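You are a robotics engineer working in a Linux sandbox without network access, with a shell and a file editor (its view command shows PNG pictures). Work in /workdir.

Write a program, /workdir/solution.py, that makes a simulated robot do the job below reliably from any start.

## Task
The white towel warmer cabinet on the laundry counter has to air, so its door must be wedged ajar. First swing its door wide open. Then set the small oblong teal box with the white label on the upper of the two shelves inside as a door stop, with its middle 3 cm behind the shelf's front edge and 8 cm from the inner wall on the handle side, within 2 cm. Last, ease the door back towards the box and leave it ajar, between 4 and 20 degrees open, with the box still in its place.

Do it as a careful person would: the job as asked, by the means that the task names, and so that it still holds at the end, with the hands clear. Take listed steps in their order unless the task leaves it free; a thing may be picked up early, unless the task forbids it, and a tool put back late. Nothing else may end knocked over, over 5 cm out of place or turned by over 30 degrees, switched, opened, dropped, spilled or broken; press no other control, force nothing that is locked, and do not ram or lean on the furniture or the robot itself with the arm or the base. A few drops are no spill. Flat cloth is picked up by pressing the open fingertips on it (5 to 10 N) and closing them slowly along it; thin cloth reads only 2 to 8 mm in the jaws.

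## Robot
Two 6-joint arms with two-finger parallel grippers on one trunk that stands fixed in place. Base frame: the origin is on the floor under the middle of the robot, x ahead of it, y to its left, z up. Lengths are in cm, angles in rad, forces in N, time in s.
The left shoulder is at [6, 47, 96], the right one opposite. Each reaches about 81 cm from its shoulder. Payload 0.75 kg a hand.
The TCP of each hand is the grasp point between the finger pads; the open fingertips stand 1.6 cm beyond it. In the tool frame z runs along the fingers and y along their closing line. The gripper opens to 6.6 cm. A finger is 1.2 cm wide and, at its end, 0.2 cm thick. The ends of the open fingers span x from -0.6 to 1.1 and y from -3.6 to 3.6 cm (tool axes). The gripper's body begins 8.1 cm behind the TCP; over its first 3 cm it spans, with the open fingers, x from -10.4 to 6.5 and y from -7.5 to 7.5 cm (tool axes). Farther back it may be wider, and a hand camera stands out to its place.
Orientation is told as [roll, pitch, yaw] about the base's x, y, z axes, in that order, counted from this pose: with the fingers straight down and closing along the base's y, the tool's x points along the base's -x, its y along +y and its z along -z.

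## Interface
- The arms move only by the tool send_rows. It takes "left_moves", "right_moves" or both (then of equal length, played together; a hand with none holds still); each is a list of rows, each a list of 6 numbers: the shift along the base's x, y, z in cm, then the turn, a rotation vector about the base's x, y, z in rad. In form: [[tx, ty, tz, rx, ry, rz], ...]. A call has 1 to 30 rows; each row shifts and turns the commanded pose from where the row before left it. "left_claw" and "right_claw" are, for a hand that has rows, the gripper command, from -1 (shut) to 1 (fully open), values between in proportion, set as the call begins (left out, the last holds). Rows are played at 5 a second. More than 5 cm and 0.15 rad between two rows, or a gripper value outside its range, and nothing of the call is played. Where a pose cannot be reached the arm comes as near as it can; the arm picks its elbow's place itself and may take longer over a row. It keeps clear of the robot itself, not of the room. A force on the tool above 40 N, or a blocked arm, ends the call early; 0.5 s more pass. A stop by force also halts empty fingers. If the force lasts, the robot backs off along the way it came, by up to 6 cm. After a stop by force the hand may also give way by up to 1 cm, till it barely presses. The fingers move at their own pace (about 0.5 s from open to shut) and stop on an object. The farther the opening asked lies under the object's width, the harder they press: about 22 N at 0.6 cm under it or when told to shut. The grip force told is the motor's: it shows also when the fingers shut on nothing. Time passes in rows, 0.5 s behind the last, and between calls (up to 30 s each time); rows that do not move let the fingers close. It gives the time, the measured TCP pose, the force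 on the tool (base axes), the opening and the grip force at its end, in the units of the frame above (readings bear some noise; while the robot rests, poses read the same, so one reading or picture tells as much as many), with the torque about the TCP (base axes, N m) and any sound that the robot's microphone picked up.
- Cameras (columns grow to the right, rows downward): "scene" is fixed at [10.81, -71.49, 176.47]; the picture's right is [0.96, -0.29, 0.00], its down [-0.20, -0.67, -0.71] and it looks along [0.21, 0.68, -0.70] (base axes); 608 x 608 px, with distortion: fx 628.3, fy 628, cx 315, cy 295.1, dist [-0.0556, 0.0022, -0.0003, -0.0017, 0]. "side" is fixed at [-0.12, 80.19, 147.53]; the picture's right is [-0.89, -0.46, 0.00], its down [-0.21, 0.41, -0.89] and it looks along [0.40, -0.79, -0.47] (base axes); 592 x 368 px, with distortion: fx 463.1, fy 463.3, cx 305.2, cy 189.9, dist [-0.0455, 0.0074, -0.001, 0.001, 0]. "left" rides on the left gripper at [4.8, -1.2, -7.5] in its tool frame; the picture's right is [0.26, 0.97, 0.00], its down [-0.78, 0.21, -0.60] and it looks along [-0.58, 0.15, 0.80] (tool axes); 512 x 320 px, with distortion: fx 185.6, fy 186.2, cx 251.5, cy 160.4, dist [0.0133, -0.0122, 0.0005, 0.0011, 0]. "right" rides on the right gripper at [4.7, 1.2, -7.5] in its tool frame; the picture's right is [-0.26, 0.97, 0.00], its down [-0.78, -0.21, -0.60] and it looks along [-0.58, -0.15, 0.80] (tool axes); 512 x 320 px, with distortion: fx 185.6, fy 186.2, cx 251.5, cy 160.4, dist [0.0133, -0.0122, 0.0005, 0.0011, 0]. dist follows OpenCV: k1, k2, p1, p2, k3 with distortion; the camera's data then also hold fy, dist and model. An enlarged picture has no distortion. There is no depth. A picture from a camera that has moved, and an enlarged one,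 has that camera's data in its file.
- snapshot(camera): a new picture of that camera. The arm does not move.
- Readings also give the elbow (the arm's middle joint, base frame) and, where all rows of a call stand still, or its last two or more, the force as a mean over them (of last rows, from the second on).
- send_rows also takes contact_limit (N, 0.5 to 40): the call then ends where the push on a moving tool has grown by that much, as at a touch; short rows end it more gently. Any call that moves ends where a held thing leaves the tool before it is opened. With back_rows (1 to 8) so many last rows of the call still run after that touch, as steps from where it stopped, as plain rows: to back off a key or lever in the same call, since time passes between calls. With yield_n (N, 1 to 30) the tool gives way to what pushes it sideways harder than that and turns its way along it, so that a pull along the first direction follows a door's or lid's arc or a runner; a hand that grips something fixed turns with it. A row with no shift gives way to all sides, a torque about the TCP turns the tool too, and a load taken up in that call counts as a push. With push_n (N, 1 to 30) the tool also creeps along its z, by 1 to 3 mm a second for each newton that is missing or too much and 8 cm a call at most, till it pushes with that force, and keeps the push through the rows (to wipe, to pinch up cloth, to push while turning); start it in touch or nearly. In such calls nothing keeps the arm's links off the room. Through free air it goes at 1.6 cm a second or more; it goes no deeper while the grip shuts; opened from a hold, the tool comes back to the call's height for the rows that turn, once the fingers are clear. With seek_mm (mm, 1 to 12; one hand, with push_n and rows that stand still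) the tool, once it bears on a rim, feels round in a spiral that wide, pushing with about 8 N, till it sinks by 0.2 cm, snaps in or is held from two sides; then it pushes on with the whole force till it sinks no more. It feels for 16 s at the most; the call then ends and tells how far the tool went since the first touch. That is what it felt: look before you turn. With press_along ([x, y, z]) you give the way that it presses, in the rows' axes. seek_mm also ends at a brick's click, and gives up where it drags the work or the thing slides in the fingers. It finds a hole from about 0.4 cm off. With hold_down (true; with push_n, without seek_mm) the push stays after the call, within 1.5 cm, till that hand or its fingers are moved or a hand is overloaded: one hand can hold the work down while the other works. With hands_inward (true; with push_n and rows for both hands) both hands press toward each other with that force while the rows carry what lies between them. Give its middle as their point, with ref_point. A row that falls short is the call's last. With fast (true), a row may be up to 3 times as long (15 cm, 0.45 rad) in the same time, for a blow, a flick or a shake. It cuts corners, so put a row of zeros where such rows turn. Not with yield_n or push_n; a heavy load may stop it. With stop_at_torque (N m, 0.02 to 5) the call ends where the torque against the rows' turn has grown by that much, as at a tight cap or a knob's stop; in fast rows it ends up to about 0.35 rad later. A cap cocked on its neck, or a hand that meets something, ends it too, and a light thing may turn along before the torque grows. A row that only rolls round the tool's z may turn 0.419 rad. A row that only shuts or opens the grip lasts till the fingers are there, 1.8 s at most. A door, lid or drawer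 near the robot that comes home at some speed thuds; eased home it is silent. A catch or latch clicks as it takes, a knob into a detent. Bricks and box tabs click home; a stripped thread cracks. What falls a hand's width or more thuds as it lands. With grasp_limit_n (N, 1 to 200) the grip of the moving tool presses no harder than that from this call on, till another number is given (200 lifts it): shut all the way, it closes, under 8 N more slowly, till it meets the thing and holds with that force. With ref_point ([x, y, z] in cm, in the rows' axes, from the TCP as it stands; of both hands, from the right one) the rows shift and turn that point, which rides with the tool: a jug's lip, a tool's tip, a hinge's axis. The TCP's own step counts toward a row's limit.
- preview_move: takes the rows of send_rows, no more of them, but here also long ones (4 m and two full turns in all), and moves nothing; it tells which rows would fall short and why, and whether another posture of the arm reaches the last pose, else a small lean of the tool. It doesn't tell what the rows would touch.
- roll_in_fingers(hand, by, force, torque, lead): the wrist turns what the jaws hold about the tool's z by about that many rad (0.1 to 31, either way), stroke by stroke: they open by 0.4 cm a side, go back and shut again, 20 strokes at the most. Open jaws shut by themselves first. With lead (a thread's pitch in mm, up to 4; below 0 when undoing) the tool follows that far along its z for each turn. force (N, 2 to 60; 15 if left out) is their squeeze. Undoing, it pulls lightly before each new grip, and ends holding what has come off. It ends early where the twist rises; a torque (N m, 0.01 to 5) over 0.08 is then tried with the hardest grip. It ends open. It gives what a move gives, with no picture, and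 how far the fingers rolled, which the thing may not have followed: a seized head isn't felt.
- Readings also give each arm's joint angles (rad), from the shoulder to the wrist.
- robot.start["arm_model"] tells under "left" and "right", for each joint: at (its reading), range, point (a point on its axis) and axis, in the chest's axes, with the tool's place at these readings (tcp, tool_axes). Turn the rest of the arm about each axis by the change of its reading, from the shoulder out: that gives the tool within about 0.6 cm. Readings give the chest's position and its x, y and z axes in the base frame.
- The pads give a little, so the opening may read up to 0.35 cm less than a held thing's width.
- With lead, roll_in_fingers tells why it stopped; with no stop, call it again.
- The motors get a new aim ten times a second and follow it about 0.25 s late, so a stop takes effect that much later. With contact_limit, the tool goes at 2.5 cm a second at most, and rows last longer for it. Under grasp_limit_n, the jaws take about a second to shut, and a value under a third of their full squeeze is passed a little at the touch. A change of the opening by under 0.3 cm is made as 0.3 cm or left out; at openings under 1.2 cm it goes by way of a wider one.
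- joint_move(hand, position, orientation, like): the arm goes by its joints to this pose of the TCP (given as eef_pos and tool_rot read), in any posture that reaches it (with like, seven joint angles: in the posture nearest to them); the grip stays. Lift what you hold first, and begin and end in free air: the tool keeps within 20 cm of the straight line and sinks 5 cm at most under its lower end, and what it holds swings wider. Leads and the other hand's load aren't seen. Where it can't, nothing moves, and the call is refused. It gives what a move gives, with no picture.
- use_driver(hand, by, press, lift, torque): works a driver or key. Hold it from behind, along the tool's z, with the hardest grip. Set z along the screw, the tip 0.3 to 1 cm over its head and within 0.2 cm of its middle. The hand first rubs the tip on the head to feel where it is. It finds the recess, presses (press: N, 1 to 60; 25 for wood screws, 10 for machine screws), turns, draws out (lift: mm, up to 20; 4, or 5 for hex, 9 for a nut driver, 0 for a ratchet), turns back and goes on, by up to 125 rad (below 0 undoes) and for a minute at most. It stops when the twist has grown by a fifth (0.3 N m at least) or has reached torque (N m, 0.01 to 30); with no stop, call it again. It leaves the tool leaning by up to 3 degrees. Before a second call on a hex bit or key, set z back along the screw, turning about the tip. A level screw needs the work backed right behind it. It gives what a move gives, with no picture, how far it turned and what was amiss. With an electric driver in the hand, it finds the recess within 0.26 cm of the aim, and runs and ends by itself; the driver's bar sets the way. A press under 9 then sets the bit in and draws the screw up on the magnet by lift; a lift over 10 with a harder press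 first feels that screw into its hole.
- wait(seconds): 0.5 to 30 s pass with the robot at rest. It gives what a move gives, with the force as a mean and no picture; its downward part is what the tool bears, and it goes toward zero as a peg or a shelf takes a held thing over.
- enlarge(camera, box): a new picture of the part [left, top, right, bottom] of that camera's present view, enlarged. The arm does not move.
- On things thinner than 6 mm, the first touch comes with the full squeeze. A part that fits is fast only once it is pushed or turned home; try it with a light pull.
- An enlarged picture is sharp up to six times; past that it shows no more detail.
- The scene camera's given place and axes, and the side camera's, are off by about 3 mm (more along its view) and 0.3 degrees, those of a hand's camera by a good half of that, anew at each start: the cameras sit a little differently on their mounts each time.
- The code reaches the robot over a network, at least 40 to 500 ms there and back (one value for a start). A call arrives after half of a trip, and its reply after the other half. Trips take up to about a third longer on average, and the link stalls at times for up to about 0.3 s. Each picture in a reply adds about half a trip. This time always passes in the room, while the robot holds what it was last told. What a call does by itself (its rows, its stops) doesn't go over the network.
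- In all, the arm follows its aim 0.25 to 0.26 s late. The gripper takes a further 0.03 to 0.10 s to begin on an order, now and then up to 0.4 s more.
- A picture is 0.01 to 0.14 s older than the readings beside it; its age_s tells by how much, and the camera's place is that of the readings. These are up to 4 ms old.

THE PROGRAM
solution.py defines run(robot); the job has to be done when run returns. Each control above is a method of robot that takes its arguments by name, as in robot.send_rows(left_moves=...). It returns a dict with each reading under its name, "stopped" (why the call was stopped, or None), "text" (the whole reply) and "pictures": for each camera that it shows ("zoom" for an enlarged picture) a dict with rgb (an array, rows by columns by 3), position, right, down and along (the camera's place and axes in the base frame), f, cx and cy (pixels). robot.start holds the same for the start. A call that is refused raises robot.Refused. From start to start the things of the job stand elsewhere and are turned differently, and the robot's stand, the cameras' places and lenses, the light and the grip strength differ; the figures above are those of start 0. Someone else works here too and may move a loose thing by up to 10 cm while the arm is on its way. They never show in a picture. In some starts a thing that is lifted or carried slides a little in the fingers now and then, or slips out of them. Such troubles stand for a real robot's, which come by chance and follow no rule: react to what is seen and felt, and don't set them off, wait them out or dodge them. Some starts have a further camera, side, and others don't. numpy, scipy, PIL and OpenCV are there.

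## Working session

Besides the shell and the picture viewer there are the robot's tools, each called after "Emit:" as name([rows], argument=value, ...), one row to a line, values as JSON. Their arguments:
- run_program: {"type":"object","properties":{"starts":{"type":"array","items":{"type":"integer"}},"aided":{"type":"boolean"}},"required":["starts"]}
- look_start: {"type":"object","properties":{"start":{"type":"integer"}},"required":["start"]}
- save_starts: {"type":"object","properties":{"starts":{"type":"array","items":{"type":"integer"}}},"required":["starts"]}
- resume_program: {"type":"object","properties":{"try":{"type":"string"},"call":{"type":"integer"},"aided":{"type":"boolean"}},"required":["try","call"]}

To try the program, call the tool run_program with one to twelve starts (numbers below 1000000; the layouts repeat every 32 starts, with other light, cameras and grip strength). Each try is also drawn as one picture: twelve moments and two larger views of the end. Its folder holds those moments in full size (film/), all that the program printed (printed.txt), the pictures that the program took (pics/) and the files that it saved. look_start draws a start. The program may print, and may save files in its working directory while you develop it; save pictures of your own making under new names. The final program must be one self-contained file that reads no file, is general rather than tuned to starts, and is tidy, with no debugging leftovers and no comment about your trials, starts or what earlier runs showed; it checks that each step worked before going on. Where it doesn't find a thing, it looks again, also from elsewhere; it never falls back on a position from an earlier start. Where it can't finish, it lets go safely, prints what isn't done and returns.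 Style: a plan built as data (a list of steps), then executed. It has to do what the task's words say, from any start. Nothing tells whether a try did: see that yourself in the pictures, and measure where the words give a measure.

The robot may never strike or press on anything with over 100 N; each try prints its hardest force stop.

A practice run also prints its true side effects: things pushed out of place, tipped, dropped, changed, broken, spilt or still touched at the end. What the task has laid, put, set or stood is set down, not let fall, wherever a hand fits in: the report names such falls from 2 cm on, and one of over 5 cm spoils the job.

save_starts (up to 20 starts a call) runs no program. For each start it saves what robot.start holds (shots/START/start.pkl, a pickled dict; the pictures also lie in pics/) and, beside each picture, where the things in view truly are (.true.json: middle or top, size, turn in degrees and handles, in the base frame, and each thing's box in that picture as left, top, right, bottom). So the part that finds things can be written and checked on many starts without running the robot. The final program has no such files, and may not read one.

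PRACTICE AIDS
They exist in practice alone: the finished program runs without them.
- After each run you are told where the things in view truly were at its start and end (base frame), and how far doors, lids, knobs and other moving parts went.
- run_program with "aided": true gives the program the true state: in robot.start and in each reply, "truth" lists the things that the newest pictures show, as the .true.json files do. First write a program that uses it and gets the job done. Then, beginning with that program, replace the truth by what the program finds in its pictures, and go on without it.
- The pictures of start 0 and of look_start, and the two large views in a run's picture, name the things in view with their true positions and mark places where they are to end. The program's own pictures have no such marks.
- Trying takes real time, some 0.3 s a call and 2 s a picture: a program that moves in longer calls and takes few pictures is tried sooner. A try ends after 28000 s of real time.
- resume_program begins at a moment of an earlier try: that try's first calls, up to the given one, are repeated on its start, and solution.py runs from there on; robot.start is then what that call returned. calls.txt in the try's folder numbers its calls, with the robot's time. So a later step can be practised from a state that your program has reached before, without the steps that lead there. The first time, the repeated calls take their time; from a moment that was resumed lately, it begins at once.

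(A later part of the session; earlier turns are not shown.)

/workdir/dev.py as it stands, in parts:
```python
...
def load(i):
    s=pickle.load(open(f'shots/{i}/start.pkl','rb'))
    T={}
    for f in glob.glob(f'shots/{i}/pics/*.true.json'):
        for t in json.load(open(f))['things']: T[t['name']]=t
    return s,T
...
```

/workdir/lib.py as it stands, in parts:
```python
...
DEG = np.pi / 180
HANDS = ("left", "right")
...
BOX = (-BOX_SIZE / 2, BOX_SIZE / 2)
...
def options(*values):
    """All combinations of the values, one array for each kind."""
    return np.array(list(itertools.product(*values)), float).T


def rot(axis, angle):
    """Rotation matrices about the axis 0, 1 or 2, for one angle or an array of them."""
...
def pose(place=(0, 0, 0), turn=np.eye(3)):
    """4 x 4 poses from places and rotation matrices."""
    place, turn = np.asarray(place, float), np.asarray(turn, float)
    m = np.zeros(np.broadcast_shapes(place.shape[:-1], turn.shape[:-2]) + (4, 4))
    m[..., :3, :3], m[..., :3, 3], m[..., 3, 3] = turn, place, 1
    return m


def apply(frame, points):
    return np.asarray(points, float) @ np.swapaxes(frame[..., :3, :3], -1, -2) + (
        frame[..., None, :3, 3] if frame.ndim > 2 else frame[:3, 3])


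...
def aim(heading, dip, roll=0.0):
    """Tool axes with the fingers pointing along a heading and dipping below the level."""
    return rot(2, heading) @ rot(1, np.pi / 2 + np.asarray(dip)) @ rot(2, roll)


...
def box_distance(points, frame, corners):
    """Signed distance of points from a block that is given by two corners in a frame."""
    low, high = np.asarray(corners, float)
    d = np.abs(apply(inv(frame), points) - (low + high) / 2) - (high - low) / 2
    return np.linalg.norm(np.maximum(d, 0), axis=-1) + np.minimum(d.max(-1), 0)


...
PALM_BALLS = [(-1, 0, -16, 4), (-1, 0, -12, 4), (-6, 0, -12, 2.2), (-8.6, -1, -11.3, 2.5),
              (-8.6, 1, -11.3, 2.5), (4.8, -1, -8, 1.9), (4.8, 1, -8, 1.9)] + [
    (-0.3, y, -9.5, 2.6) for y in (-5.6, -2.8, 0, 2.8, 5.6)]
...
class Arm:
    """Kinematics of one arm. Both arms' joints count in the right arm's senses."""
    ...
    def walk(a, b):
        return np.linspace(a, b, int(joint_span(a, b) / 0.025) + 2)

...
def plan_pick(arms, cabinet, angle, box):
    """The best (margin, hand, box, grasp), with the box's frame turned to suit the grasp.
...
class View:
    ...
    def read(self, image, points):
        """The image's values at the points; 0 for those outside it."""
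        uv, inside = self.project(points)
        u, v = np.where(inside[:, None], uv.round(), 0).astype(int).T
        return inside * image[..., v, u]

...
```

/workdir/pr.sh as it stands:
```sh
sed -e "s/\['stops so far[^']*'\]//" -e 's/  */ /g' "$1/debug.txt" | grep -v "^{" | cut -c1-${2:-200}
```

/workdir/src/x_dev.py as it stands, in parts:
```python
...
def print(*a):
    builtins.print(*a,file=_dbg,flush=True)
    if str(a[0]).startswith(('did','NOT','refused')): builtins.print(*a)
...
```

```bash
cd /workdir; cat src/x_dev.py; ls runs/022_start1 runs/022_start1/film; cat rstat.py; cat sim.py
```

```text
import pickle,time
np.set_printoptions(suppress=True,linewidth=220)
import builtins
_dbg=open('debug.txt','w') if __name__!='solution' else None
def print(*a):
    builtins.print(*a,file=_dbg,flush=True)
    if str(a[0]).startswith(('did','NOT','refused')): builtins.print(*a)
def yaw_of(f): return np.arctan2(f[1,0],f[0,0])
class Spy:
    def __init__(s,r): s.r=r; s.start=r.start; s.Refused=r.Refused; s.truth={t['name']:t for t in r.start.get('truth',[])};s.n=0;s.log=[];s.last=r.start
    def __getattr__(s,n):
        def f(**k):
            o=getattr(s.r,n)(**k);s.n+=1
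            for t in o.get('truth',[]): s.truth[t['name']]=t
            if 'time_s' in o: s.last=o
            if n=='send_rows':
                h='left' if 'left_moves' in k else 'right'
                ex=[l for l in o['text'].split('\n') if not l.startswith(('left','right','chest','time','stops so far'))]
                print('   #%d t%.0f'%(s.n,o['time_s']),h[0],len(k[h+'_moves']),np.round(o[h+'_eef_pos'],1),'F',np.round(o[h+'_wrist_force']).astype(int),'w',o[h+'_grip_width'],o[h+'_gripper_force'],np.round(np.delete(o[h+'_joint angles'],2),1),ex or '')
            if n=='snapshot':
                s.log.append(dict(n=s.n,id=id(o['pictures'][k['camera']]),cam=k['camera'],reading={a:b for a,b in s.last.items() if a not in('pictures','text','truth')},pic=dict(o['pictures'][k['camera']],rgb=cv2.imencode('.png',o['pictures'][k['camera']]['rgb'])[1]),truth=dict(s.truth),fits=[]))
            return o
        return f
def _wrap(name,after):
    f=globals()[name]
    def g(*a,**k):
        r=f(*a,**k);after(r,*a,**k);return r
    globals()[name]=g
_run=run
def run(robot):
    spy=Spy(robot);J=[];depth=[0]
    if NO_SIDE: spy.start=dict(spy.start,pictures={k:v for k,v in spy.start['pictures'].items() if k!='side'})
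    if 'hook' in globals(): hook(spy,J)
    init=Job.__init__
    def init2(s,r): init(s,r);J.append(s)
    Job.__init__=init2
    def entry(v): return next(e for e in spy.log[::-1] if e['id']==id(v.picture))
    def tbox():
        b=spy.truth.get('slide box');return b and (b['centre'],b['yaw'],b['tilt'])
    def a_tool(r,view,tool,cab,angle,*a):
        c=change(tool,r[0]);print('  look #%d'%spy.n,c[:3].round(2),(c[3:]/DEG).round(1),'merit %.0f'%r[1])
        spy.log[-1]['fits'].append(('cab',r[0]@inv(tool)@view.frame,cab,angle,r[1]))
    def a_box(r,views,*a,**k):
        if len(a)>4: return
        mk=shown_box_marks(views[0],r[0],a[2]);tr=views[0].traced(r[0],mk[(mk[:,6]==EDGE)&(mk[:,7]==1)])
        print('  box #%d'%spy.n,r[0][:3,3].round(2),'yaw %.1f pitch %.1f'%(yaw_of(r[0])/DEG,-np.arcsin(r[0][2,0])/DEG),'merit %.0f traced %.2f'%(r[1],tr),tbox())
        entry(views[0])['fits'].append(('box',views[0].frame,r[0],0,r[1]))
    def a_grasp(r,view,*a):
        gp=r[0];b=J[0].rig.tool(J[0].hand)@inv(gp)
        print('  held #%d'%spy.n,gp[:3,3].round(2),'dip %.1f'%(np.arctan2(-gp[2,2],gp[0,2])/DEG),'->',b[:3,3].round(2),'yaw %.1f pitch %.1f'%(yaw_of(b)/DEG,-np.arcsin(b[2,0])/DEG),'merit %.0f'%r[1],tbox())
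        spy.log[-1]['fits'].append(('box',view.frame,inv(gp),0,r[1]))
    _wrap('fit_grasp',a_grasp)
    def a_sbox(r,views,*a):
        print('  search box #%d'%spy.n,r[0] is not None and (r[0][:3,3].round(2),round(yaw_of(r[0])/DEG),round(np.arcsin(r[0][2,0])/DEG)),'merit %.0f'%r[1],tbox())
        if r[0] is not None:
            for v in views: entry(v)['fits'].append(('box',v.frame,r[0],0,r[1]))
    def a_door(r,views,cab,ex):
        print('  door #%d %.1f lead %.0f expected %.1f true'%(spy.n,r[0]/DEG,r[1],ex/DEG),spy.truth.get('towel warmer door',{}).get('now'))
        for v in views: entry(v)['fits'].append(('cab',v.frame,cab,r[0],r[1]))
    _wrap('fit_tool',a_tool);_wrap('fit_box',a_box);_wrap('search_box',a_sbox);_wrap('fit_door',a_door)
    _wrap('search_cabinet',lambda r,*a:print('  cabinet',r[0][:2].round(2),round(r[0][3]/DEG,2),'merit %.0f lead %.0f'%r[1:],spy.truth.get('towel warmer door',{}).get('pivot')))
    _wrap('plan_push',lambda r,*a:print('  plan push %.1f'%r[0],r[1],r[2][:3],(r[2][3:]/DEG).round(),'%.0f'%(r[3]/DEG)))
    _wrap('plan_pick',lambda r,*a:print('  plan pick %.1f'%r[0],r[1],r[3][:3,3],'dip %.0f'%(np.arctan2(-r[3][2,2],r[3][0,2])/DEG)))
    try: _run(spy)
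    finally:
        pickle.dump(spy.log,open('log.pkl','wb'))
        print('END',{h:((a.offsets/DEG).round(1),(a.shoulder-a.mount).round(1)) for h,a in J[0].arms.items()},'cpu %.0f'%time.process_time())
runs/022_start1:
calls.txt
debug.txt
film
film.png
log.pkl
pics
printed.txt
solution.py

runs/022_start1/film:
00_0s.png
01_13s.png
02_35s.png
03_54s.png
04_72s.png
05_84s.png
06_104s.png
07_126s.png
08_149s.png
09_168s.png
10_196s.png
11_211s.png
import sys,re,glob,pickle,os
import numpy as np
for d in sys.argv[1:]:
    t=open(d+'/debug.txt').read()
    cams=sorted({f.split('_')[-1][:-4] for f in os.listdir(d+'/pics') if f.endswith('.png')})
    cab=re.search(r'cabinet .* merit (\d+) lead (-?\d+)',t).groups()
    doors=[(float(a),float(l),float(tr) if tr!='None' else np.nan) for a,l,tr in re.findall(r'door #\d+ ([-\d.]+) lead (-?\d+) expected [-\d.]+ true (\S+)',t)]
    doors=np.array(doors)
    looks=[int(x) for x in re.findall(r'look #.* merit (-?\d+)',t)]
    boxes=[int(x) for x in re.findall(r'  box #.* merit (-?\d+)',t)]
    sb=[int(x) for x in re.findall(r'search box #.* merit (-?\d+)',t)]
    held=[int(x) for x in re.findall(r'held #.* merit (-?\d+)',t)]
    F=[(np.linalg.norm([float(v) for v in f.split()]),n) for n,f in re.findall(r'#(\d+) t\d+ .* F \[([-\d ]+)\]',t)]
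    push=re.findall(r'plan push ([-\d.]+) (\w)\w+ .* (\d+)\n',t)
    print(d[5:],'side' if 'side' in cams else 'NOSIDE','cab',cab,'doorlead',doors[:,1].min(),'derr %.1f'%np.nanmax(abs(doors[:,0]-doors[:,2])),'look',min(looks),'box',sorted(boxes)[:2],'sb',min(sb),'held',sorted(held)[:3],'F %.0f #%s'%max(F),' '.join('%s%s>%s'%(b,a,c) for a,b,c in push), re.search(r'cpu \d+',t).group())
"""Kinematic dry run of the whole plan with perfect senses: prints routes' clearances."""
import lib,dev,sys,time
from lib import *
np.set_printoptions(suppress=True,linewidth=200,precision=2)
class Dry(Job):
    def __init__(s,st):
        start,truth=dev.load(st)[:2];s.start=start
        class R:pass
        r=R();r.start=dict(start);Job.__init__(s,r);g=s.rig
        g.reading={k:v for k,v in start.items() if k!='pictures'}
        def follow(hand,tools,step):
            arm=g.arms[hand];q=arm.solve(np.array(tools))[0]
            g.reading[hand+'_joint angles']=np.insert(q[-1]*arm.senses,2,0);return True
        def grip(hand,o):
            g.reading[hand+'_grip_width']=o or s.width;return o or s.width
        route=g.route
        def route2(hand,target,blocks,care):
            t=time.time();w=route(hand,target,blocks,care);arm=g.arms[hand]
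            if w is None: print('    no route',hand,care,'%.1fs'%(time.time()-t));return w
            q=arm.solve(w)[0];wall=arm.gaps(q,g.opening(hand),[(s.cabinet,c) for c in WALLS],False).min()
            print('   ',hand,'care',care,'to',w[-1][:3,3],'len %.0f'%np.linalg.norm(np.diff(w[:,:3,3],axis=0),axis=1).sum(),'zmax %.0f q3min %.2f q5min %.2f room %.2f wall %.1f'%(w[:,2,3].max(),q[:,2].min(),q[:,4].min(),arm.room(q).min(),wall),'%.1fs'%(time.time()-t));return w
        g.follow,g.grip,g.route=follow,grip,route2;s.width=1.0;g.fixed_views=lambda:[]
    def look(s,hand): return 1
    def look_at_door(s,e,*v): s.angle=e;return True
    def track_box(s,h,d): return True
    def check_grasp(s): return True
    def lift_box(s,hand):
        t=s.rig.tool(hand);s.hold(hand,squared(inv(s.box)@t));s.rig.follow(hand,[shifted(t,x) for x in way_out(s.cabinet,s.box)],1);return True
if __name__=='__main__':
  import json,glob
  for st in map(int,sys.argv[1:]):
    j=Dry(st);T={}
    for f in glob.glob('shots/%d/**/*.true.json'%st,recursive=True):
        d=json.load(open(f))
        for t in (d if isinstance(d,list) else d.get('things',[])): T[t['name']]=t
    j.cabinet=pose((*T['towel warmer door']['pivot'][:2],0));j.box=pose(T['slide box']['centre']) if 'slide box' in T else j.cabinet@pose((-15,-47,83.75))
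    print('start',st,j.cabinet[:2,3])
    for f,w in ((j.unlatch,1),(j.swing_wide,0),(j.check_open,0),(j.pick_box,5.6),(j.place_box,5.6),(j.check_box,0),(j.ease_door,0),(j.check_gap,0),(j.clear_hands,0)):
        j.width=w;r=f();print('  ',f.__name__,r,'%.0f'%(j.angle/DEG),'box yaw %.0f'%(np.arctan2(j.box[1,0],j.box[0,0])/DEG))
```

```bash
cd /workdir; sh pr.sh runs/022_start8 190 | sed -n '45,230p'
```

```text
 #41 t78 l 5 [33.2 -4.5 89.5] F [ 6 -19 -8] w 6.58 0.0 [ 1.4 0.8 1.3 -1.2 1.2 1.9] 
did not work: pick up the box
 door #43 96.0 lead 101 expected 96.0 true 97.1
 search box #43 (array([ 49.65, -11.7 , 83.57]), 4, 0) merit 164 ([49.6, -11.2, 83.7], -86.0, 0)
done: find the box
 plan pick 2.8 right [ 0. -0. -0.2] dip 45
 #44 t84 l 10 [ 32. 1.3 112.5] F [ 0 -1 -7] w 6.58 0.1 [ 1.4 0.3 1.4 -1.3 1.2 1.8] 
 #45 t87 l 9 [ 30.9 7.3 133.4] F [ 1 1 -7] w 6.58 0.0 [ 1.4 0.1 1.1 -1.2 1.3 1.5] 
 #46 t91 r 17 [ 39.3 -12.8 93. ] F [ -7 -12 0] w 6.6 0.0 [ 1. 0.3 1.9 -1. 0.8 1.6] 
 look #47 [-0.09 1.75 0.65] [2.8 0.3 0.9] merit 52
 box #47 [ 50.62 -10.67 83.6 ] yaw 3.1 pitch 0.1 merit 108 traced 0.97 ([49.6, -11.2, 83.7], -86.0, 0)
 #48 t94 r 5 [ 42.7 -12.6 90.8] F [ -9 -12 2] w 6.6 0.1 [ 1. 0.4 1.8 -1. 0.8 1.6] 
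 look #49 [-0.2 -0.18 -0.03] [-0.6 0.2 0.1] merit 49
 box #49 [ 50.56 -10.55 83.82] yaw 3.3 pitch -0.2 merit 105 traced 1.00 ([49.6, -11.2, 83.7], -86.0, 0)
 #50 t96 r 3 [ 44.8 -12.5 88.8] F [-10 -12 4] w 6.6 0.0 [ 0.9 0.4 1.8 -1. 0.7 1.6] 
 look #51 [-0.04 0.06 -0.15] [-0.3 0.3 0.2] merit 46
 box #51 [ 50.63 -10.64 83.87] yaw 3.2 pitch -0.2 merit 97 traced 1.00 ([49.6, -11.2, 83.7], -86.0, 0)
 #52 t100 r 7 [ 47.7 -12.4 86.1] F [-11 -11 5] w 6.6 0.2 [ 0.9 0.5 1.7 -1.1 0.7 1.7] 
 #53 t102 r 7 [ 50.6 -12.3 83.1] F [-11 -12 4] w 6.6 0.0 [ 0.9 0.7 1.6 -1.1 0.6 1.7] 
 #54 t104 r 6 [ 50.7 -12.2 83.1] F [-10 -11 4] w 5.54 30.4 [ 0.9 0.7 1.6 -1.1 0.6 1.7] 
 held #55 [-0. -0. -0.41] dip 44.8 -> [ 50.65 -10.53 84.07] yaw 3.1 pitch -0.2 merit 17 ([49.7, -11.2, 83.8], -86.0, 0)
 #56 t106 r 4 [ 50.4 -12.4 84.5] F [ -2 -1 -10] w 5.54 30.5 [ 0.8 0.6 1.6 -1. 0.7 1.5] 
 held #57 [-0.01 0. -0.51] dip 45.0 -> [ 50.45 -10.82 85.54] yaw 3.2 pitch 1.3 merit 54 ([49.5, -11.4, 85.3], -85.0, 2)
done: pick up the box
 held #58 [-0.03 0. -0.55] dip 45.1 -> [ 50.47 -10.82 85.58] yaw 3.2 pitch 1.3 merit 52 ([49.6, -11.4, 85.3], -85.0, 2)
 #59 t109 r 6 [51.5 -1. 88.4] F [-15 -22 -1] w 5.54 31.2 [ 1. 0.9 1. -0.8 0.9 1.3] 
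 held #60 [-0.02 -0. -0.42] dip 45.1 -> [51.39 0.51 89.65] yaw 4.1 pitch -1.6 merit 50 ([50.7, 0.0, 89.4], -85.0, 2)
 #61 t111 r 2 [51. -0.7 86.7] F [-15 -23 0] w 5.54 31.3 [ 1. 0.9 1. -0.8 0.9 1.3] 
 #62 t112 r 4 [51.1 -0.7 84.2] F [4 4 4] w 5.54 31.0 [ 1. 0.9 1. -0.8 0.9 1.4] 
 held #63 [ 0.04 0. -0.35] dip 45.0 -> [50.86 0.9 85.23] yaw 4.1 pitch -0.1 merit 53 ([50.2, 0.3, 85.0], -85.0, 1)
 #64 t114 r 1 [51. -0.8 83.4] F [-6 -9 2] w 5.54 31.2 [ 1. 0.9 1. -0.8 0.9 1.4] 
 #65 t115 r 2 [51.1 -0.8 82.9] F [2 6 6] w 5.54 30.4 [ 1. 0.9 1. -0.9 0.9 1.4] 
 #66 t116 r 1 [51.1 -0.8 82.9] F [2 6 9] w 5.54 31.5 [ 1. 0.9 1. -0.9 0.9 1.4] 
 #67 t118 r 6 [51.1 -0.8 82.6] F [2 5 8] w 6.58 0.0 [ 1. 0.9 1. -0.9 0.9 1.4] 
 #68 t121 r 9 [44.9 -1.9 86.2] F [12 19 -6] w 6.6 0.0 [ 1.1 0.8 1.3 -0.9 0.9 1.5] 
did not work: set the box on the upper shelf
 door #70 96.0 lead 101 expected 96.0 true 97.1
 search box #70 (array([50.16, -0.54, 83.55]), 7, 0) merit 137 ([50.1, 0.0, 83.7], -83.0, 0)
done: find the box
 plan pick 2.6 left [-3.6 -0. -0.2] dip 30
 #71 t127 r 10 [ 47.1 -2.1 109.9] F [-1 -2 -9] w 6.6 0.0 [ 1. 0.4 1.2 -0.9 0.9 1.5] 
 #72 t130 r 10 [ 42.1 -8.1 132.5] F [-1 1 -8] w 6.6 0.1 [ 1. 0.1 1.1 -0.9 0.9 1.4] 
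 #73 t133 l 11 [ 28.8 -0.6 118.9] F [0 0 5] w 6.58 0.1 [ 1.5 0.3 1.1 -1.1 1.3 1.5] 
 #74 t136 l 11 [33.8 -2.9 92.2] F [-1 -3 5] w 6.58 0.0 [ 1.4 0.8 1.2 -1.2 1.3 1.9] 
 look #75 [-0.09 0.1 0.56] [-0.1 0.6 0.2] merit 109
 box #75 [50.56 -0.14 83.22] yaw 5.9 pitch -0.5 merit 82 traced 0.97 ([50.1, 0.0, 83.7], -83.0, 0)
 #76 t139 l 7 [39.1 -2.2 87.5] F [-7 18 4] w 6.58 0.0 [ 1.3 0.9 1.2 -1.2 1.2 2. ] 
 look #77 [0.02 0.14 0.41] [0.2 0.6 0.1] merit 95
 box #77 [50.69 -0.13 83.2 ] yaw 4.1 pitch -0.5 merit 58 traced 0.96 ([50.1, 0.0, 83.7], -83.0, 0)
 #78 t142 l 4 [41.9 -2.2 86.4] F [-8 16 4] w 6.58 0.0 [ 1.2 0.9 1.2 -1.3 1.1 1.9] 
 look #79 [ 0.03 0.15 -0.4 ] [ 0. -0. 0.1] merit 79
 box #79 [50.45 -0.05 83.02] yaw 3.9 pitch -0.5 merit 41 traced 1.00 ([50.1, 0.0, 83.7], -83.0, 0)
 #80 t144 l 5 [44.1 -2. 85.2] F [-8 17 5] w 6.58 0.2 [ 1.2 0.9 1.2 -1.3 1.1 1.9] 
 #81 t146 l 5 [46.4 -1.9 83.8] F [-9 18 5] w 6.58 0.1 [ 1.1 1. 1.1 -1.3 1. 1.9] 
 #82 t148 l 6 [46.5 -2. 83.8] F [-4 7 3] w 5.56 31.2 [ 1.1 1. 1.1 -1.3 1. 1.9] 
 held #83 [-3.4 -0. -0.32] dip 29.8 -> [50.33 -0.22 83.2 ] yaw 3.6 pitch -0.5 merit 23 ([50.2, -0.2, 83.7], -83.0, 0)
 #84 t150 l 5 [46.4 -1.7 85. ] F [ 9 -18 -11] w 5.54 30.6 [ 1.1 1. 1.1 -1.3 1. 1.8] 
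 held #85 [-3.43 -0. -0.36] dip 30.5 -> [50.24 -0.04 84.49] yaw 3.5 pitch -0.4 merit 55 ([50.1, 0.1, 85.0], -83.0, 2)
done: pick up the box
 #86 t155 l 14 [ 55.6 12.4 106.2] F [ 0 -2 -8] w 5.54 30.4 [ 0.8 0.4 1.4 -0.9 0.7 1.1] 
 held #87 [-3.46 0. -0.4 ] dip 30.8 -> [ 59.1 12.92 105.98] yaw -10.4 pitch 1.6 merit 47 ([59.2, 13.2, 106.2], -97.0, 3)
 #88 t157 l 1 [ 55.3 13. 106.7] F [ 14 -15 0] w 5.54 31.1 [ 0.8 0.3 1.5 -1. 0.6 1.1] 
 #89 t158 l 1 [ 55.2 13.4 106.2] F [ 14 -11 -2] w 5.54 30.9 [ 0.8 0.3 1.5 -1. 0.6 1.2] 
 #90 t161 l 12 [ 65.8 13.4 106.9] F [-20 15 -6] w 5.54 31.1 [ 0.6 0.6 1. -0.7 0.6 0.8] 
DROP at 1.87 [ 4.3 -30.5 107.3]
 #91 t163 l 6 [ 65.9 13.4 107. ] F [-16 12 -4] w 6.55 0.1 [ 0.6 0.6 1. -0.7 0.6 0.8] ['heard: thud']
 #92 t165 l 6 [ 66. 13.4 107.2] F [-18 12 -5] w 0.0 23.5 [ 0.6 0.6 0.9 -0.7 0.6 0.7] 
 #94 t168 l 13 [ 55.5 13. 104.6] F [ 15 -14 0] w 0.0 24.4 [ 0.8 0.4 1.5 -1. 0.6 1.2] 
did not work: set the box on the upper shelf
 door #96 96.0 lead 100 expected 96.0 true 97.1
 search box #96 (array([60.12, 32.11, 83.66]), 150, 0) merit 39 ([60.0, 32.4, 83.7], 59.0, 0)
 #97 t173 l 8 [ 40.8 2.6 106.1] F [-12 23 -12] w 0.0 24.4 [ 1. 0.7 0.6 -0.4 1.6 1. ] 
 #98 t175 l 6 [ 40.7 2.5 106.1] F [ 2 -2 4] w 6.6 0.0 [ 1.1 0.7 0.6 -0.4 1.6 1. ] 
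 look #99 [0.02 0.08 0.28] [ 0.2 0.6 -0.5] merit 107
 door #101 96.0 lead 105 expected 96.0 true 97.1
 search box #101 (array([60.39, 32. , 83.82]), 149, 0) merit 120 ([60.0, 32.4, 83.7], 59.0, 0)
done: find the box
 plan pick -0.2 left [ 2.2 -0. -0.2] dip 90
did not work: pick up the box
 door #103 96.0 lead 100 expected 96.0 true 97.1
 search box #103 (array([ 73.08, -46.08, 84.18]), 96, 0) merit 46 ([60.0, 32.4, 83.7], 59.0, 0)
 #104 t184 l 1 [ 40.9 2.3 104.6] F [ 2 -4 6] w 6.6 0.1 [ 1. 0.7 0.7 -0.4 1.6 1. ] 
 look #105 [-0.07 0.13 0.1 ] [ 0.3 -0. -0.2] merit 102
 door #107 96.0 lead 103 expected 96.0 true 97.1
 search box #107 (array([60.32, 32.02, 83.67]), 149, 0) merit 110 ([60.0, 32.4, 83.7], 59.0, 0)
done: find the box
 plan pick -0.2 left [ 2.2 -0. -0.2] dip 90
did not work: pick up the box
 door #109 96.0 lead 100 expected 96.0 true 97.1
 search box #109 (array([ 61.32, -47.95, 86.87]), -61, -90) merit 51 ([60.0, 32.4, 83.7], 59.0, 0)
 #110 t193 l 1 [ 41.1 2.3 103.8] F [ 4 -8 6] w 6.6 0.1 [ 1. 0.7 0.7 -0.4 1.6 1. ] 
 look #111 [0.07 0.11 0.25] [-0. 0.3 -0.2] merit 97
 door #113 96.0 lead 102 expected 96.0 true 97.1
 search box #113 (array([60.33, 32.03, 83.72]), 149, 0) merit 103 ([60.0, 32.4, 83.7], 59.0, 0)
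done: find the box
 plan pick -0.2 left [ 2.2 -0. -0.2] dip 90
did not work: pick up the box
 door #115 96.0 lead 99 expected 96.0 true 97.1
 search box #115 (array([ 61.61, -47.96, 86.84]), -57, -90) merit 56 ([60.0, 32.4, 83.7], 59.0, 0)
 #116 t202 l 1 [ 41.2 2.5 103.9] F [-13 23 -10] w 6.6 0.1 [ 1. 0.7 0.7 -0.4 1.6 1. ] 
 look #117 [0. 0.1 0.2] [ 0.2 0.3 -0.2] merit 99
 door #119 96.0 lead 102 expected 96.0 true 97.1
 search box #119 (array([60.29, 32.03, 83.65]), 149, 0) merit 102 ([60.0, 32.4, 83.7], 59.0, 0)
done: find the box
 plan pick -0.2 left [ 2.2 -0. -0.2] dip 90
did not work: pick up the box
 door #121 96.0 lead 100 expected 96.0 true 97.1
 search box #121 (array([ 62.01, -48.03, 86.85]), -62, -90) merit 56 ([60.0, 32.4, 83.7], 59.0, 0)
 #122 t210 l 1 [ 41.2 2.3 104.3] F [-13 24 -10] w 6.6 0.0 [ 1. 0.7 0.7 -0.4 1.6 1. ] 
 look #123 [-0.07 0.11 0.06] [ 0.2 -0.1 -0.2] merit 102
 door #125 96.0 lead 103 expected 96.0 true 97.1
 search box #125 (array([60.35, 32.02, 83.69]), 149, 0) merit 111 ([60.0, 32.4, 83.7], 59.0, 0)
done: find the box
 plan pick -0.2 left [ 2.2 -0. -0.2] dip 90
did not work: pick up the box
 door #127 96.0 lead 100 expected 96.0 true 97.1
 search box #127 (array([ 61.06, -47.7 , 86.92]), -79, -90) merit 52 ([60.0, 32.4, 83.7], 59.0, 0)
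 #128 t219 l 1 [ 41.1 2.3 104.2] F [ 5 -8 8] w 6.6 0.0 [ 1. 0.7 0.6 -0.4 1.6 1. ] 
 look #129 [-0.02 0.12 0.07] [ 0.1 0.2 -0.3] merit 101
 door #131 96.0 lead 103 expected 96.0 true 97.1
 search box #131 (array([60.32, 32.02, 83.69]), 148, 0) merit 110 ([60.0, 32.4, 83.7], 59.0, 0)
done: find the box
 plan pick -0.2 left [ 2.2 -0. -0.2] dip 90
did not work: pick up the box
 door #133 96.0 lead 99 expected 96.0 true 97.1
 search box #133 (array([ 60.94, -47.78, 86.96]), -61, -90) merit 51 ([60.0, 32.4, 83.7], 59.0, 0)
 #134 t228 l 1 [ 41. 2.1 103.6] F [ 2 -4 3] w 6.6 0.1 [ 1. 0.7 0.7 -0.4 1.6 1. ] 
 look #135 [ 0.19 -0.05 0.2 ] [ 0.2 0.5 -0.1] merit 95
 door #137 96.0 lead 103 expected 96.0 true 97.1
 search box #137 (array([60.27, 32.06, 83.73]), 149, 0) merit 101 ([60.0, 32.4, 83.7], 59.0, 0)
done: find the box
 plan pick -0.2 left [ 2.2 -0. -0.2] dip 90
did not work: pick up the box
 door #139 96.0 lead 100 expected 96.0 true 97.1
NOT DONE: pick up the box; set the box on the upper shelf; have the door wide open; check the box's place; ease the door back until it is ajar; check the door and the box through the gap; cl
END {'left': (array([ 1.1, -0.6, 0.3, -4.1, -0.5, 1.2]), array([ 0.1, 0.6, -0.1])), 'right': (array([ 0.5, -0.1, -1. , 0.7, -1.7, 0.5]), array([0.1, 0.2, 0.1]))} cpu 81
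```

View /workdir/runs/022_start8/film.png

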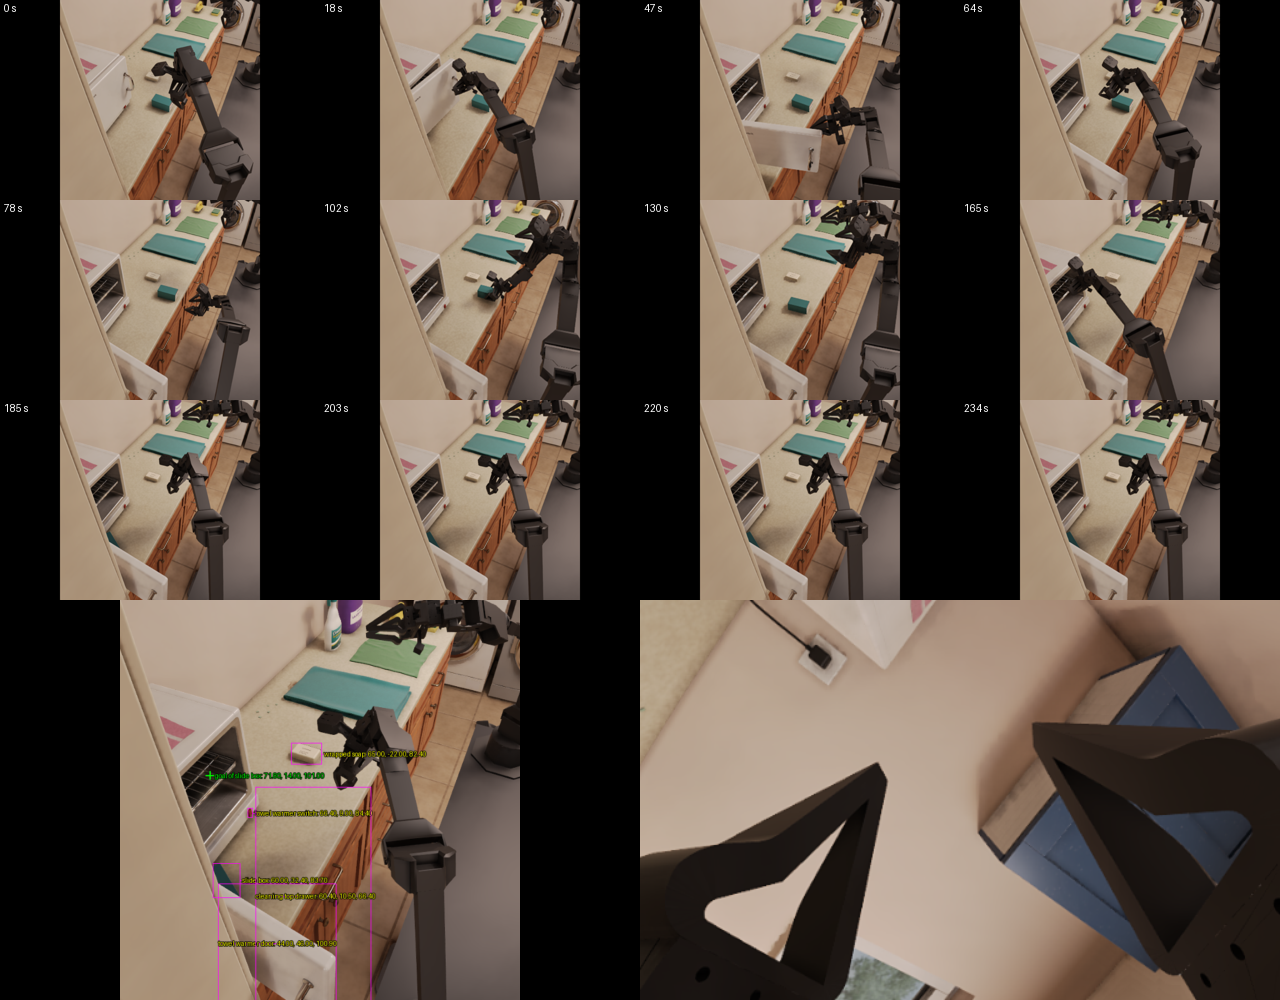

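```bash
cd /workdir; cp -r src src_bak2; awk 'length>120{print FILENAME":"FNR": "length}' src/[a-g]_*.py; python -m pyflakes lib.py 2>&1 | head; python - <<'E'
import re,ast
s=open('lib.py').read()
t=ast.parse(s)
names=set()
for n in ast.walk(t):
    if isinstance(n,(ast.FunctionDef,ast.ClassDef)): names.add(n.name)
for n in t.body:
    if isinstance(n,ast.Assign):
        for x in ast.walk(n):
            if isinstance(x,ast.Name) and isinstance(x.ctx,ast.Store): names.add(x.id)
for n in sorted(names):
    c=len(re.findall(r'\b'+n+r'\b',s))
    if c<2: print('unused',n)
E
cat ed.py; python --version; wc lib.py
```

```text
src/f_rig.py:59: 122
src/f_rig.py:88: 121
python3.13: No module named pyflakes
unused run
def sub(path,old,new):
    path='src/'+path if '/' not in path else path
    t=open(path).read()
    assert t.count(old)==1,(path,old,t.count(old))
    open(path,'w').write(t.replace(old,new))
Python 3.13.15
 1438  8866 70791 lib.py
```

```bash
cd /workdir; cat dev.py | head -30; cat > t17.py <<'E'
import lib,dev,sys,time
from lib import *
np.set_printoptions(suppress=True,linewidth=200,precision=1)
start=dev.load(0)[0]
arms={h:Arm(h,start) for h in HANDS}
stands=dict(A=(59.9,44.8),A2=(64.9,44.8),B=(59.9,19.8),B2=(64.9,14.8))
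def wide():
    along, up, dip = options((-3.6, -3.0, -2.2, 0.0, 2.2, 3.6), (-0.2, 0.6), np.r_[25:50:5, 60:121:15] * DEG)
    grasps = pose(np.stack([along, 0 * up, up], 1), aim(0, dip))
    palm = np.array(PALM_BALLS)
    free = (box_distance(apply(grasps, palm[:, :3]), np.eye(4), BOX) - palm[:, 3]).min(1) > 1.5
    return grasps[free], (0.03 * np.abs(along) + 0.3 * up + 0.3 * np.abs(dip - 32 * DEG))[free]
if len(sys.argv)>2: lib.box_grasps=wide
k=sys.argv[1]
cab=pose((*stands[k],0))
for x in (-5,-10,-16):
  for y in (-12,-22,-32,-42,-52):
    row=[]
    for yaw in range(0,180,30):
        b=cab@pose((x,y,83.75),rot(2,yaw*DEG))
        row.append(plan_pick(arms,cab,96*DEG,b)[0])
    print(k,x,y,np.array(row),flush=True)
E
(time python t17.py A > v/a.txt) 2>&1 | grep real & python t17.py B > v/b.txt; wait; cat v/a.txt v/b.txt
```

```text
import pickle,json,glob,numpy as np,os,cv2
def load(i):
    s=pickle.load(open(f'shots/{i}/start.pkl','rb'))
    T={}
    for f in glob.glob(f'shots/{i}/pics/*.true.json'):
        for t in json.load(open(f))['things']: T[t['name']]=t
    return s,T
def loadpic(f):
    p=json.load(open(f.replace('.png','.json')))
    p={k:(np.array(v) if isinstance(v,list) else v) for k,v in p.items()}
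    p['rgb']=cv2.imread(f)[:,:,::-1].copy();return p
def proj(p,X):
    d=np.asarray(X,float)-p['position']
    z=d@p['along'];x=d@p['right']/z;y=d@p['down']/z
    if 'dist' in p:
        k1,k2,p1,p2,k3=p['dist'];r2=x*x+y*y;g=1+r2*(k1+r2*(k2+r2*k3))
        x,y=x*g+2*p1*x*y+p2*(r2+2*x*x),y*g+p1*(r2+2*y*y)+2*p2*x*y
    return np.stack([x*p['f']+p['cx'],y*p.get('fy',p['f'])+p['cy']],-1)
def ray(p,uv):
    K=np.array([[p['f'],0,p['cx']],[0,p.get('fy',p['f']),p['cy']],[0,0,1]])
    n=cv2.undistortPoints(np.array(uv,float).reshape(-1,1,2),K,np.array(p.get('dist',np.zeros(5)),float)).reshape(-1,2)
    d=n[:,:1]*p['right']+n[:,1:]*p['down']+p['along']
    return d/np.linalg.norm(d,axis=1,keepdims=True)
def ortho(p,org,a,b,ra,rb,s):
    A,B=np.meshgrid(np.arange(ra[0],ra[1],np.sign(ra[1]-ra[0])/s),np.arange(rb[0],rb[1],np.sign(rb[1]-rb[0])/s))
    X=np.array(org,float)+A[...,None]*np.array(a)+B[...,None]*np.array(b)
    uv=proj(p,X).astype(np.float32)
    im=cv2.remap(p['rgb'],uv[...,0],uv[...,1],cv2.INTER_CUBIC).astype(np.float32)
    H,W=p['rgb'].shape[:2]
    bad=(uv[...,0]<0)|(uv[...,1]<0)|(uv[...,0]>W-1)|(uv[...,1]>H-1)
real	0m36.044s
A -5 -12 [ 2.1  2.1  2.1  0.3  0.1 -0.2]
A -5 -22 [2.1 2.1 1.9 0.3 1.7 2.2]
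A -5 -32 [2.1 2.1 1.6 0.3 1.3 3.8]
A -5 -42 [2.1 2.9 2.9 2.  2.1 1.6]
A -5 -52 [2.9 4.  2.9 2.9 1.9 2.1]
A -10 -12 [2.1 2.1 2.1 1.3 1.8 1.2]
A -10 -22 [2.1 2.1 2.1 3.4 3.  2.5]
A -10 -32 [2.1 2.1 2.2 2.9 2.1 1.9]
A -10 -42 [2.1 2.9 2.7 1.3 2.1 2.1]
A -10 -52 [2.9 4.  2.4 2.1 1.3 2.1]
A -16 -12 [1.9 2.3 2.1 2.1 2.5 2.3]
A -16 -22 [2.4 2.3 2.1 3.8 2.2 3.9]
A -16 -32 [2.4 2.3 2.3 2.3 2.1 2.1]
A -16 -42 [2.4 1.9 1.3 2.  2.  2.3]
A -16 -52 [2.2 2.3 3.4 2.1 1.2 2.3]
B -5 -12 [-1.   2.1  1.9 -0.2 -0.9 -0.8]
B -5 -22 [ 2.1  1.7  2.1  0.3 -1.1 -1.4]
B -5 -32 [ 2.1  1.2  2.1  0.3 -0.5  2.1]
B -5 -42 [2.1 2.9 2.1 2.1 1.8 2.1]
B -5 -52 [2.1 2.1 2.1 2.1 2.1 2.1]
B -10 -12 [-0.2  2.1  1.3  2.1 -0.8 -0.2]
B -10 -22 [ 2.1  2.1  2.1  2.1 -1.  -1.1]
B -10 -32 [2.1 2.  2.1 2.1 4.1 2.1]
B -10 -42 [2.1 5.6 2.1 2.1 2.1 2.1]
B -10 -52 [2.1 1.9 2.1 2.1 2.1 2.1]
B -16 -12 [ 1.9  2.1  3.9  2.1 -0.3 -0.2]
B -16 -22 [2.4 2.1 1.9 2.1 2.1 1.3]
B -16 -32 [2.4 1.9 2.1 2.1 2.1 2.1]
B -16 -42 [2.4 5.5 2.1 2.1 2.1 2.1]
B -16 -52 [1.9 4.8 2.1 2.1 2.1 2.1]
```

```bash
cd /workdir; python t17.py A 1 > v/a2.txt & python t17.py B 1 > v/b2.txt; wait; paste v/a.txt v/a2.txt; paste v/b.txt v/b2.txt
```

```text
A -5 -12 [ 2.1  2.1  2.1  0.3  0.1 -0.2]	A -5 -12 [ 2.1  2.1  2.1  0.3  0.1 -0.2]
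A -5 -22 [2.1 2.1 1.9 0.3 1.7 2.2]	A -5 -22 [2.1 2.1 1.9 0.3 1.7 2.2]
A -5 -32 [2.1 2.1 1.6 0.3 1.3 3.8]	A -5 -32 [2.1 2.1 1.6 0.3 1.3 3.8]
A -5 -42 [2.1 2.9 2.9 2.  2.1 1.6]	A -5 -42 [2.1 2.9 2.9 2.  2.1 1.6]
A -5 -52 [2.9 4.  2.9 2.9 1.9 2.1]	A -5 -52 [2.9 4.  2.9 2.9 1.9 2.1]
A -10 -12 [2.1 2.1 2.1 1.3 1.8 1.2]	A -10 -12 [2.1 2.1 2.1 1.3 1.8 1.2]
A -10 -22 [2.1 2.1 2.1 3.4 3.  2.5]	A -10 -22 [2.1 2.1 2.1 3.4 3.  2.5]
A -10 -32 [2.1 2.1 2.2 2.9 2.1 1.9]	A -10 -32 [2.1 2.1 2.2 2.9 2.1 1.9]
A -10 -42 [2.1 2.9 2.7 1.3 2.1 2.1]	A -10 -42 [2.1 2.9 2.7 1.3 2.1 2.1]
A -10 -52 [2.9 4.  2.4 2.1 1.3 2.1]	A -10 -52 [2.9 4.  2.4 2.1 1.3 2.1]
A -16 -12 [1.9 2.3 2.1 2.1 2.5 2.3]	A -16 -12 [1.9 2.3 2.1 2.1 2.5 2.3]
A -16 -22 [2.4 2.3 2.1 3.8 2.2 3.9]	A -16 -22 [2.4 2.3 2.1 3.8 2.2 3.9]
A -16 -32 [2.4 2.3 2.3 2.3 2.1 2.1]	A -16 -32 [2.4 2.3 2.3 2.3 2.1 2.1]
A -16 -42 [2.4 1.9 1.3 2.  2.  2.3]	A -16 -42 [2.4 1.9 1.3 2.  2.  2.3]
A -16 -52 [2.2 2.3 3.4 2.1 1.2 2.3]	A -16 -52 [2.2 2.3 3.4 2.1 1.2 2.3]
B -5 -12 [-1.   2.1  1.9 -0.2 -0.9 -0.8]	B -5 -12 [-1.   2.1  1.9 -0.2 -0.9 -0.8]
B -5 -22 [ 2.1  1.7  2.1  0.3 -1.1 -1.4]	B -5 -22 [ 2.1  1.7  2.1  0.3 -1.1 -1.2]
B -5 -32 [ 2.1  1.2  2.1  0.3 -0.5  2.1]	B -5 -32 [ 2.1  1.2  2.1  0.3 -0.5  2.1]
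B -5 -42 [2.1 2.9 2.1 2.1 1.8 2.1]	B -5 -42 [2.1 2.9 2.1 2.1 1.8 2.1]
B -5 -52 [2.1 2.1 2.1 2.1 2.1 2.1]	B -5 -52 [2.1 2.1 2.1 2.1 2.1 2.1]
B -10 -12 [-0.2  2.1  1.3  2.1 -0.8 -0.2]	B -10 -12 [-0.2  2.1  1.3  2.1 -0.8 -0.2]
B -10 -22 [ 2.1  2.1  2.1  2.1 -1.  -1.1]	B -10 -22 [ 2.1  2.1  2.1  2.1 -1.  -1.1]
B -10 -32 [2.1 2.  2.1 2.1 4.1 2.1]	B -10 -32 [2.1 2.  2.1 2.1 4.1 2.1]
B -10 -42 [2.1 5.6 2.1 2.1 2.1 2.1]	B -10 -42 [2.1 5.6 2.1 2.1 2.1 2.1]
B -10 -52 [2.1 1.9 2.1 2.1 2.1 2.1]	B -10 -52 [2.1 1.9 2.1 2.1 2.1 2.1]
B -16 -12 [ 1.9  2.1  3.9  2.1 -0.3 -0.2]	B -16 -12 [ 1.9  2.1  3.9  2.1 -0.3 -0.2]
B -16 -22 [2.4 2.1 1.9 2.1 2.1 1.3]	B -16 -22 [2.4 2.1 1.9 2.1 2.1 1.3]
B -16 -32 [2.4 1.9 2.1 2.1 2.1 2.1]	B -16 -32 [2.4 1.9 2.1 2.1 2.1 2.1]
B -16 -42 [2.4 5.5 2.1 2.1 2.1 2.1]	B -16 -42 [2.4 5.5 2.1 2.1 2.1 2.1]
B -16 -52 [1.9 4.8 2.1 2.1 2.1 2.1]	B -16 -52 [1.9 4.8 2.1 2.1 2.1 2.1]
```

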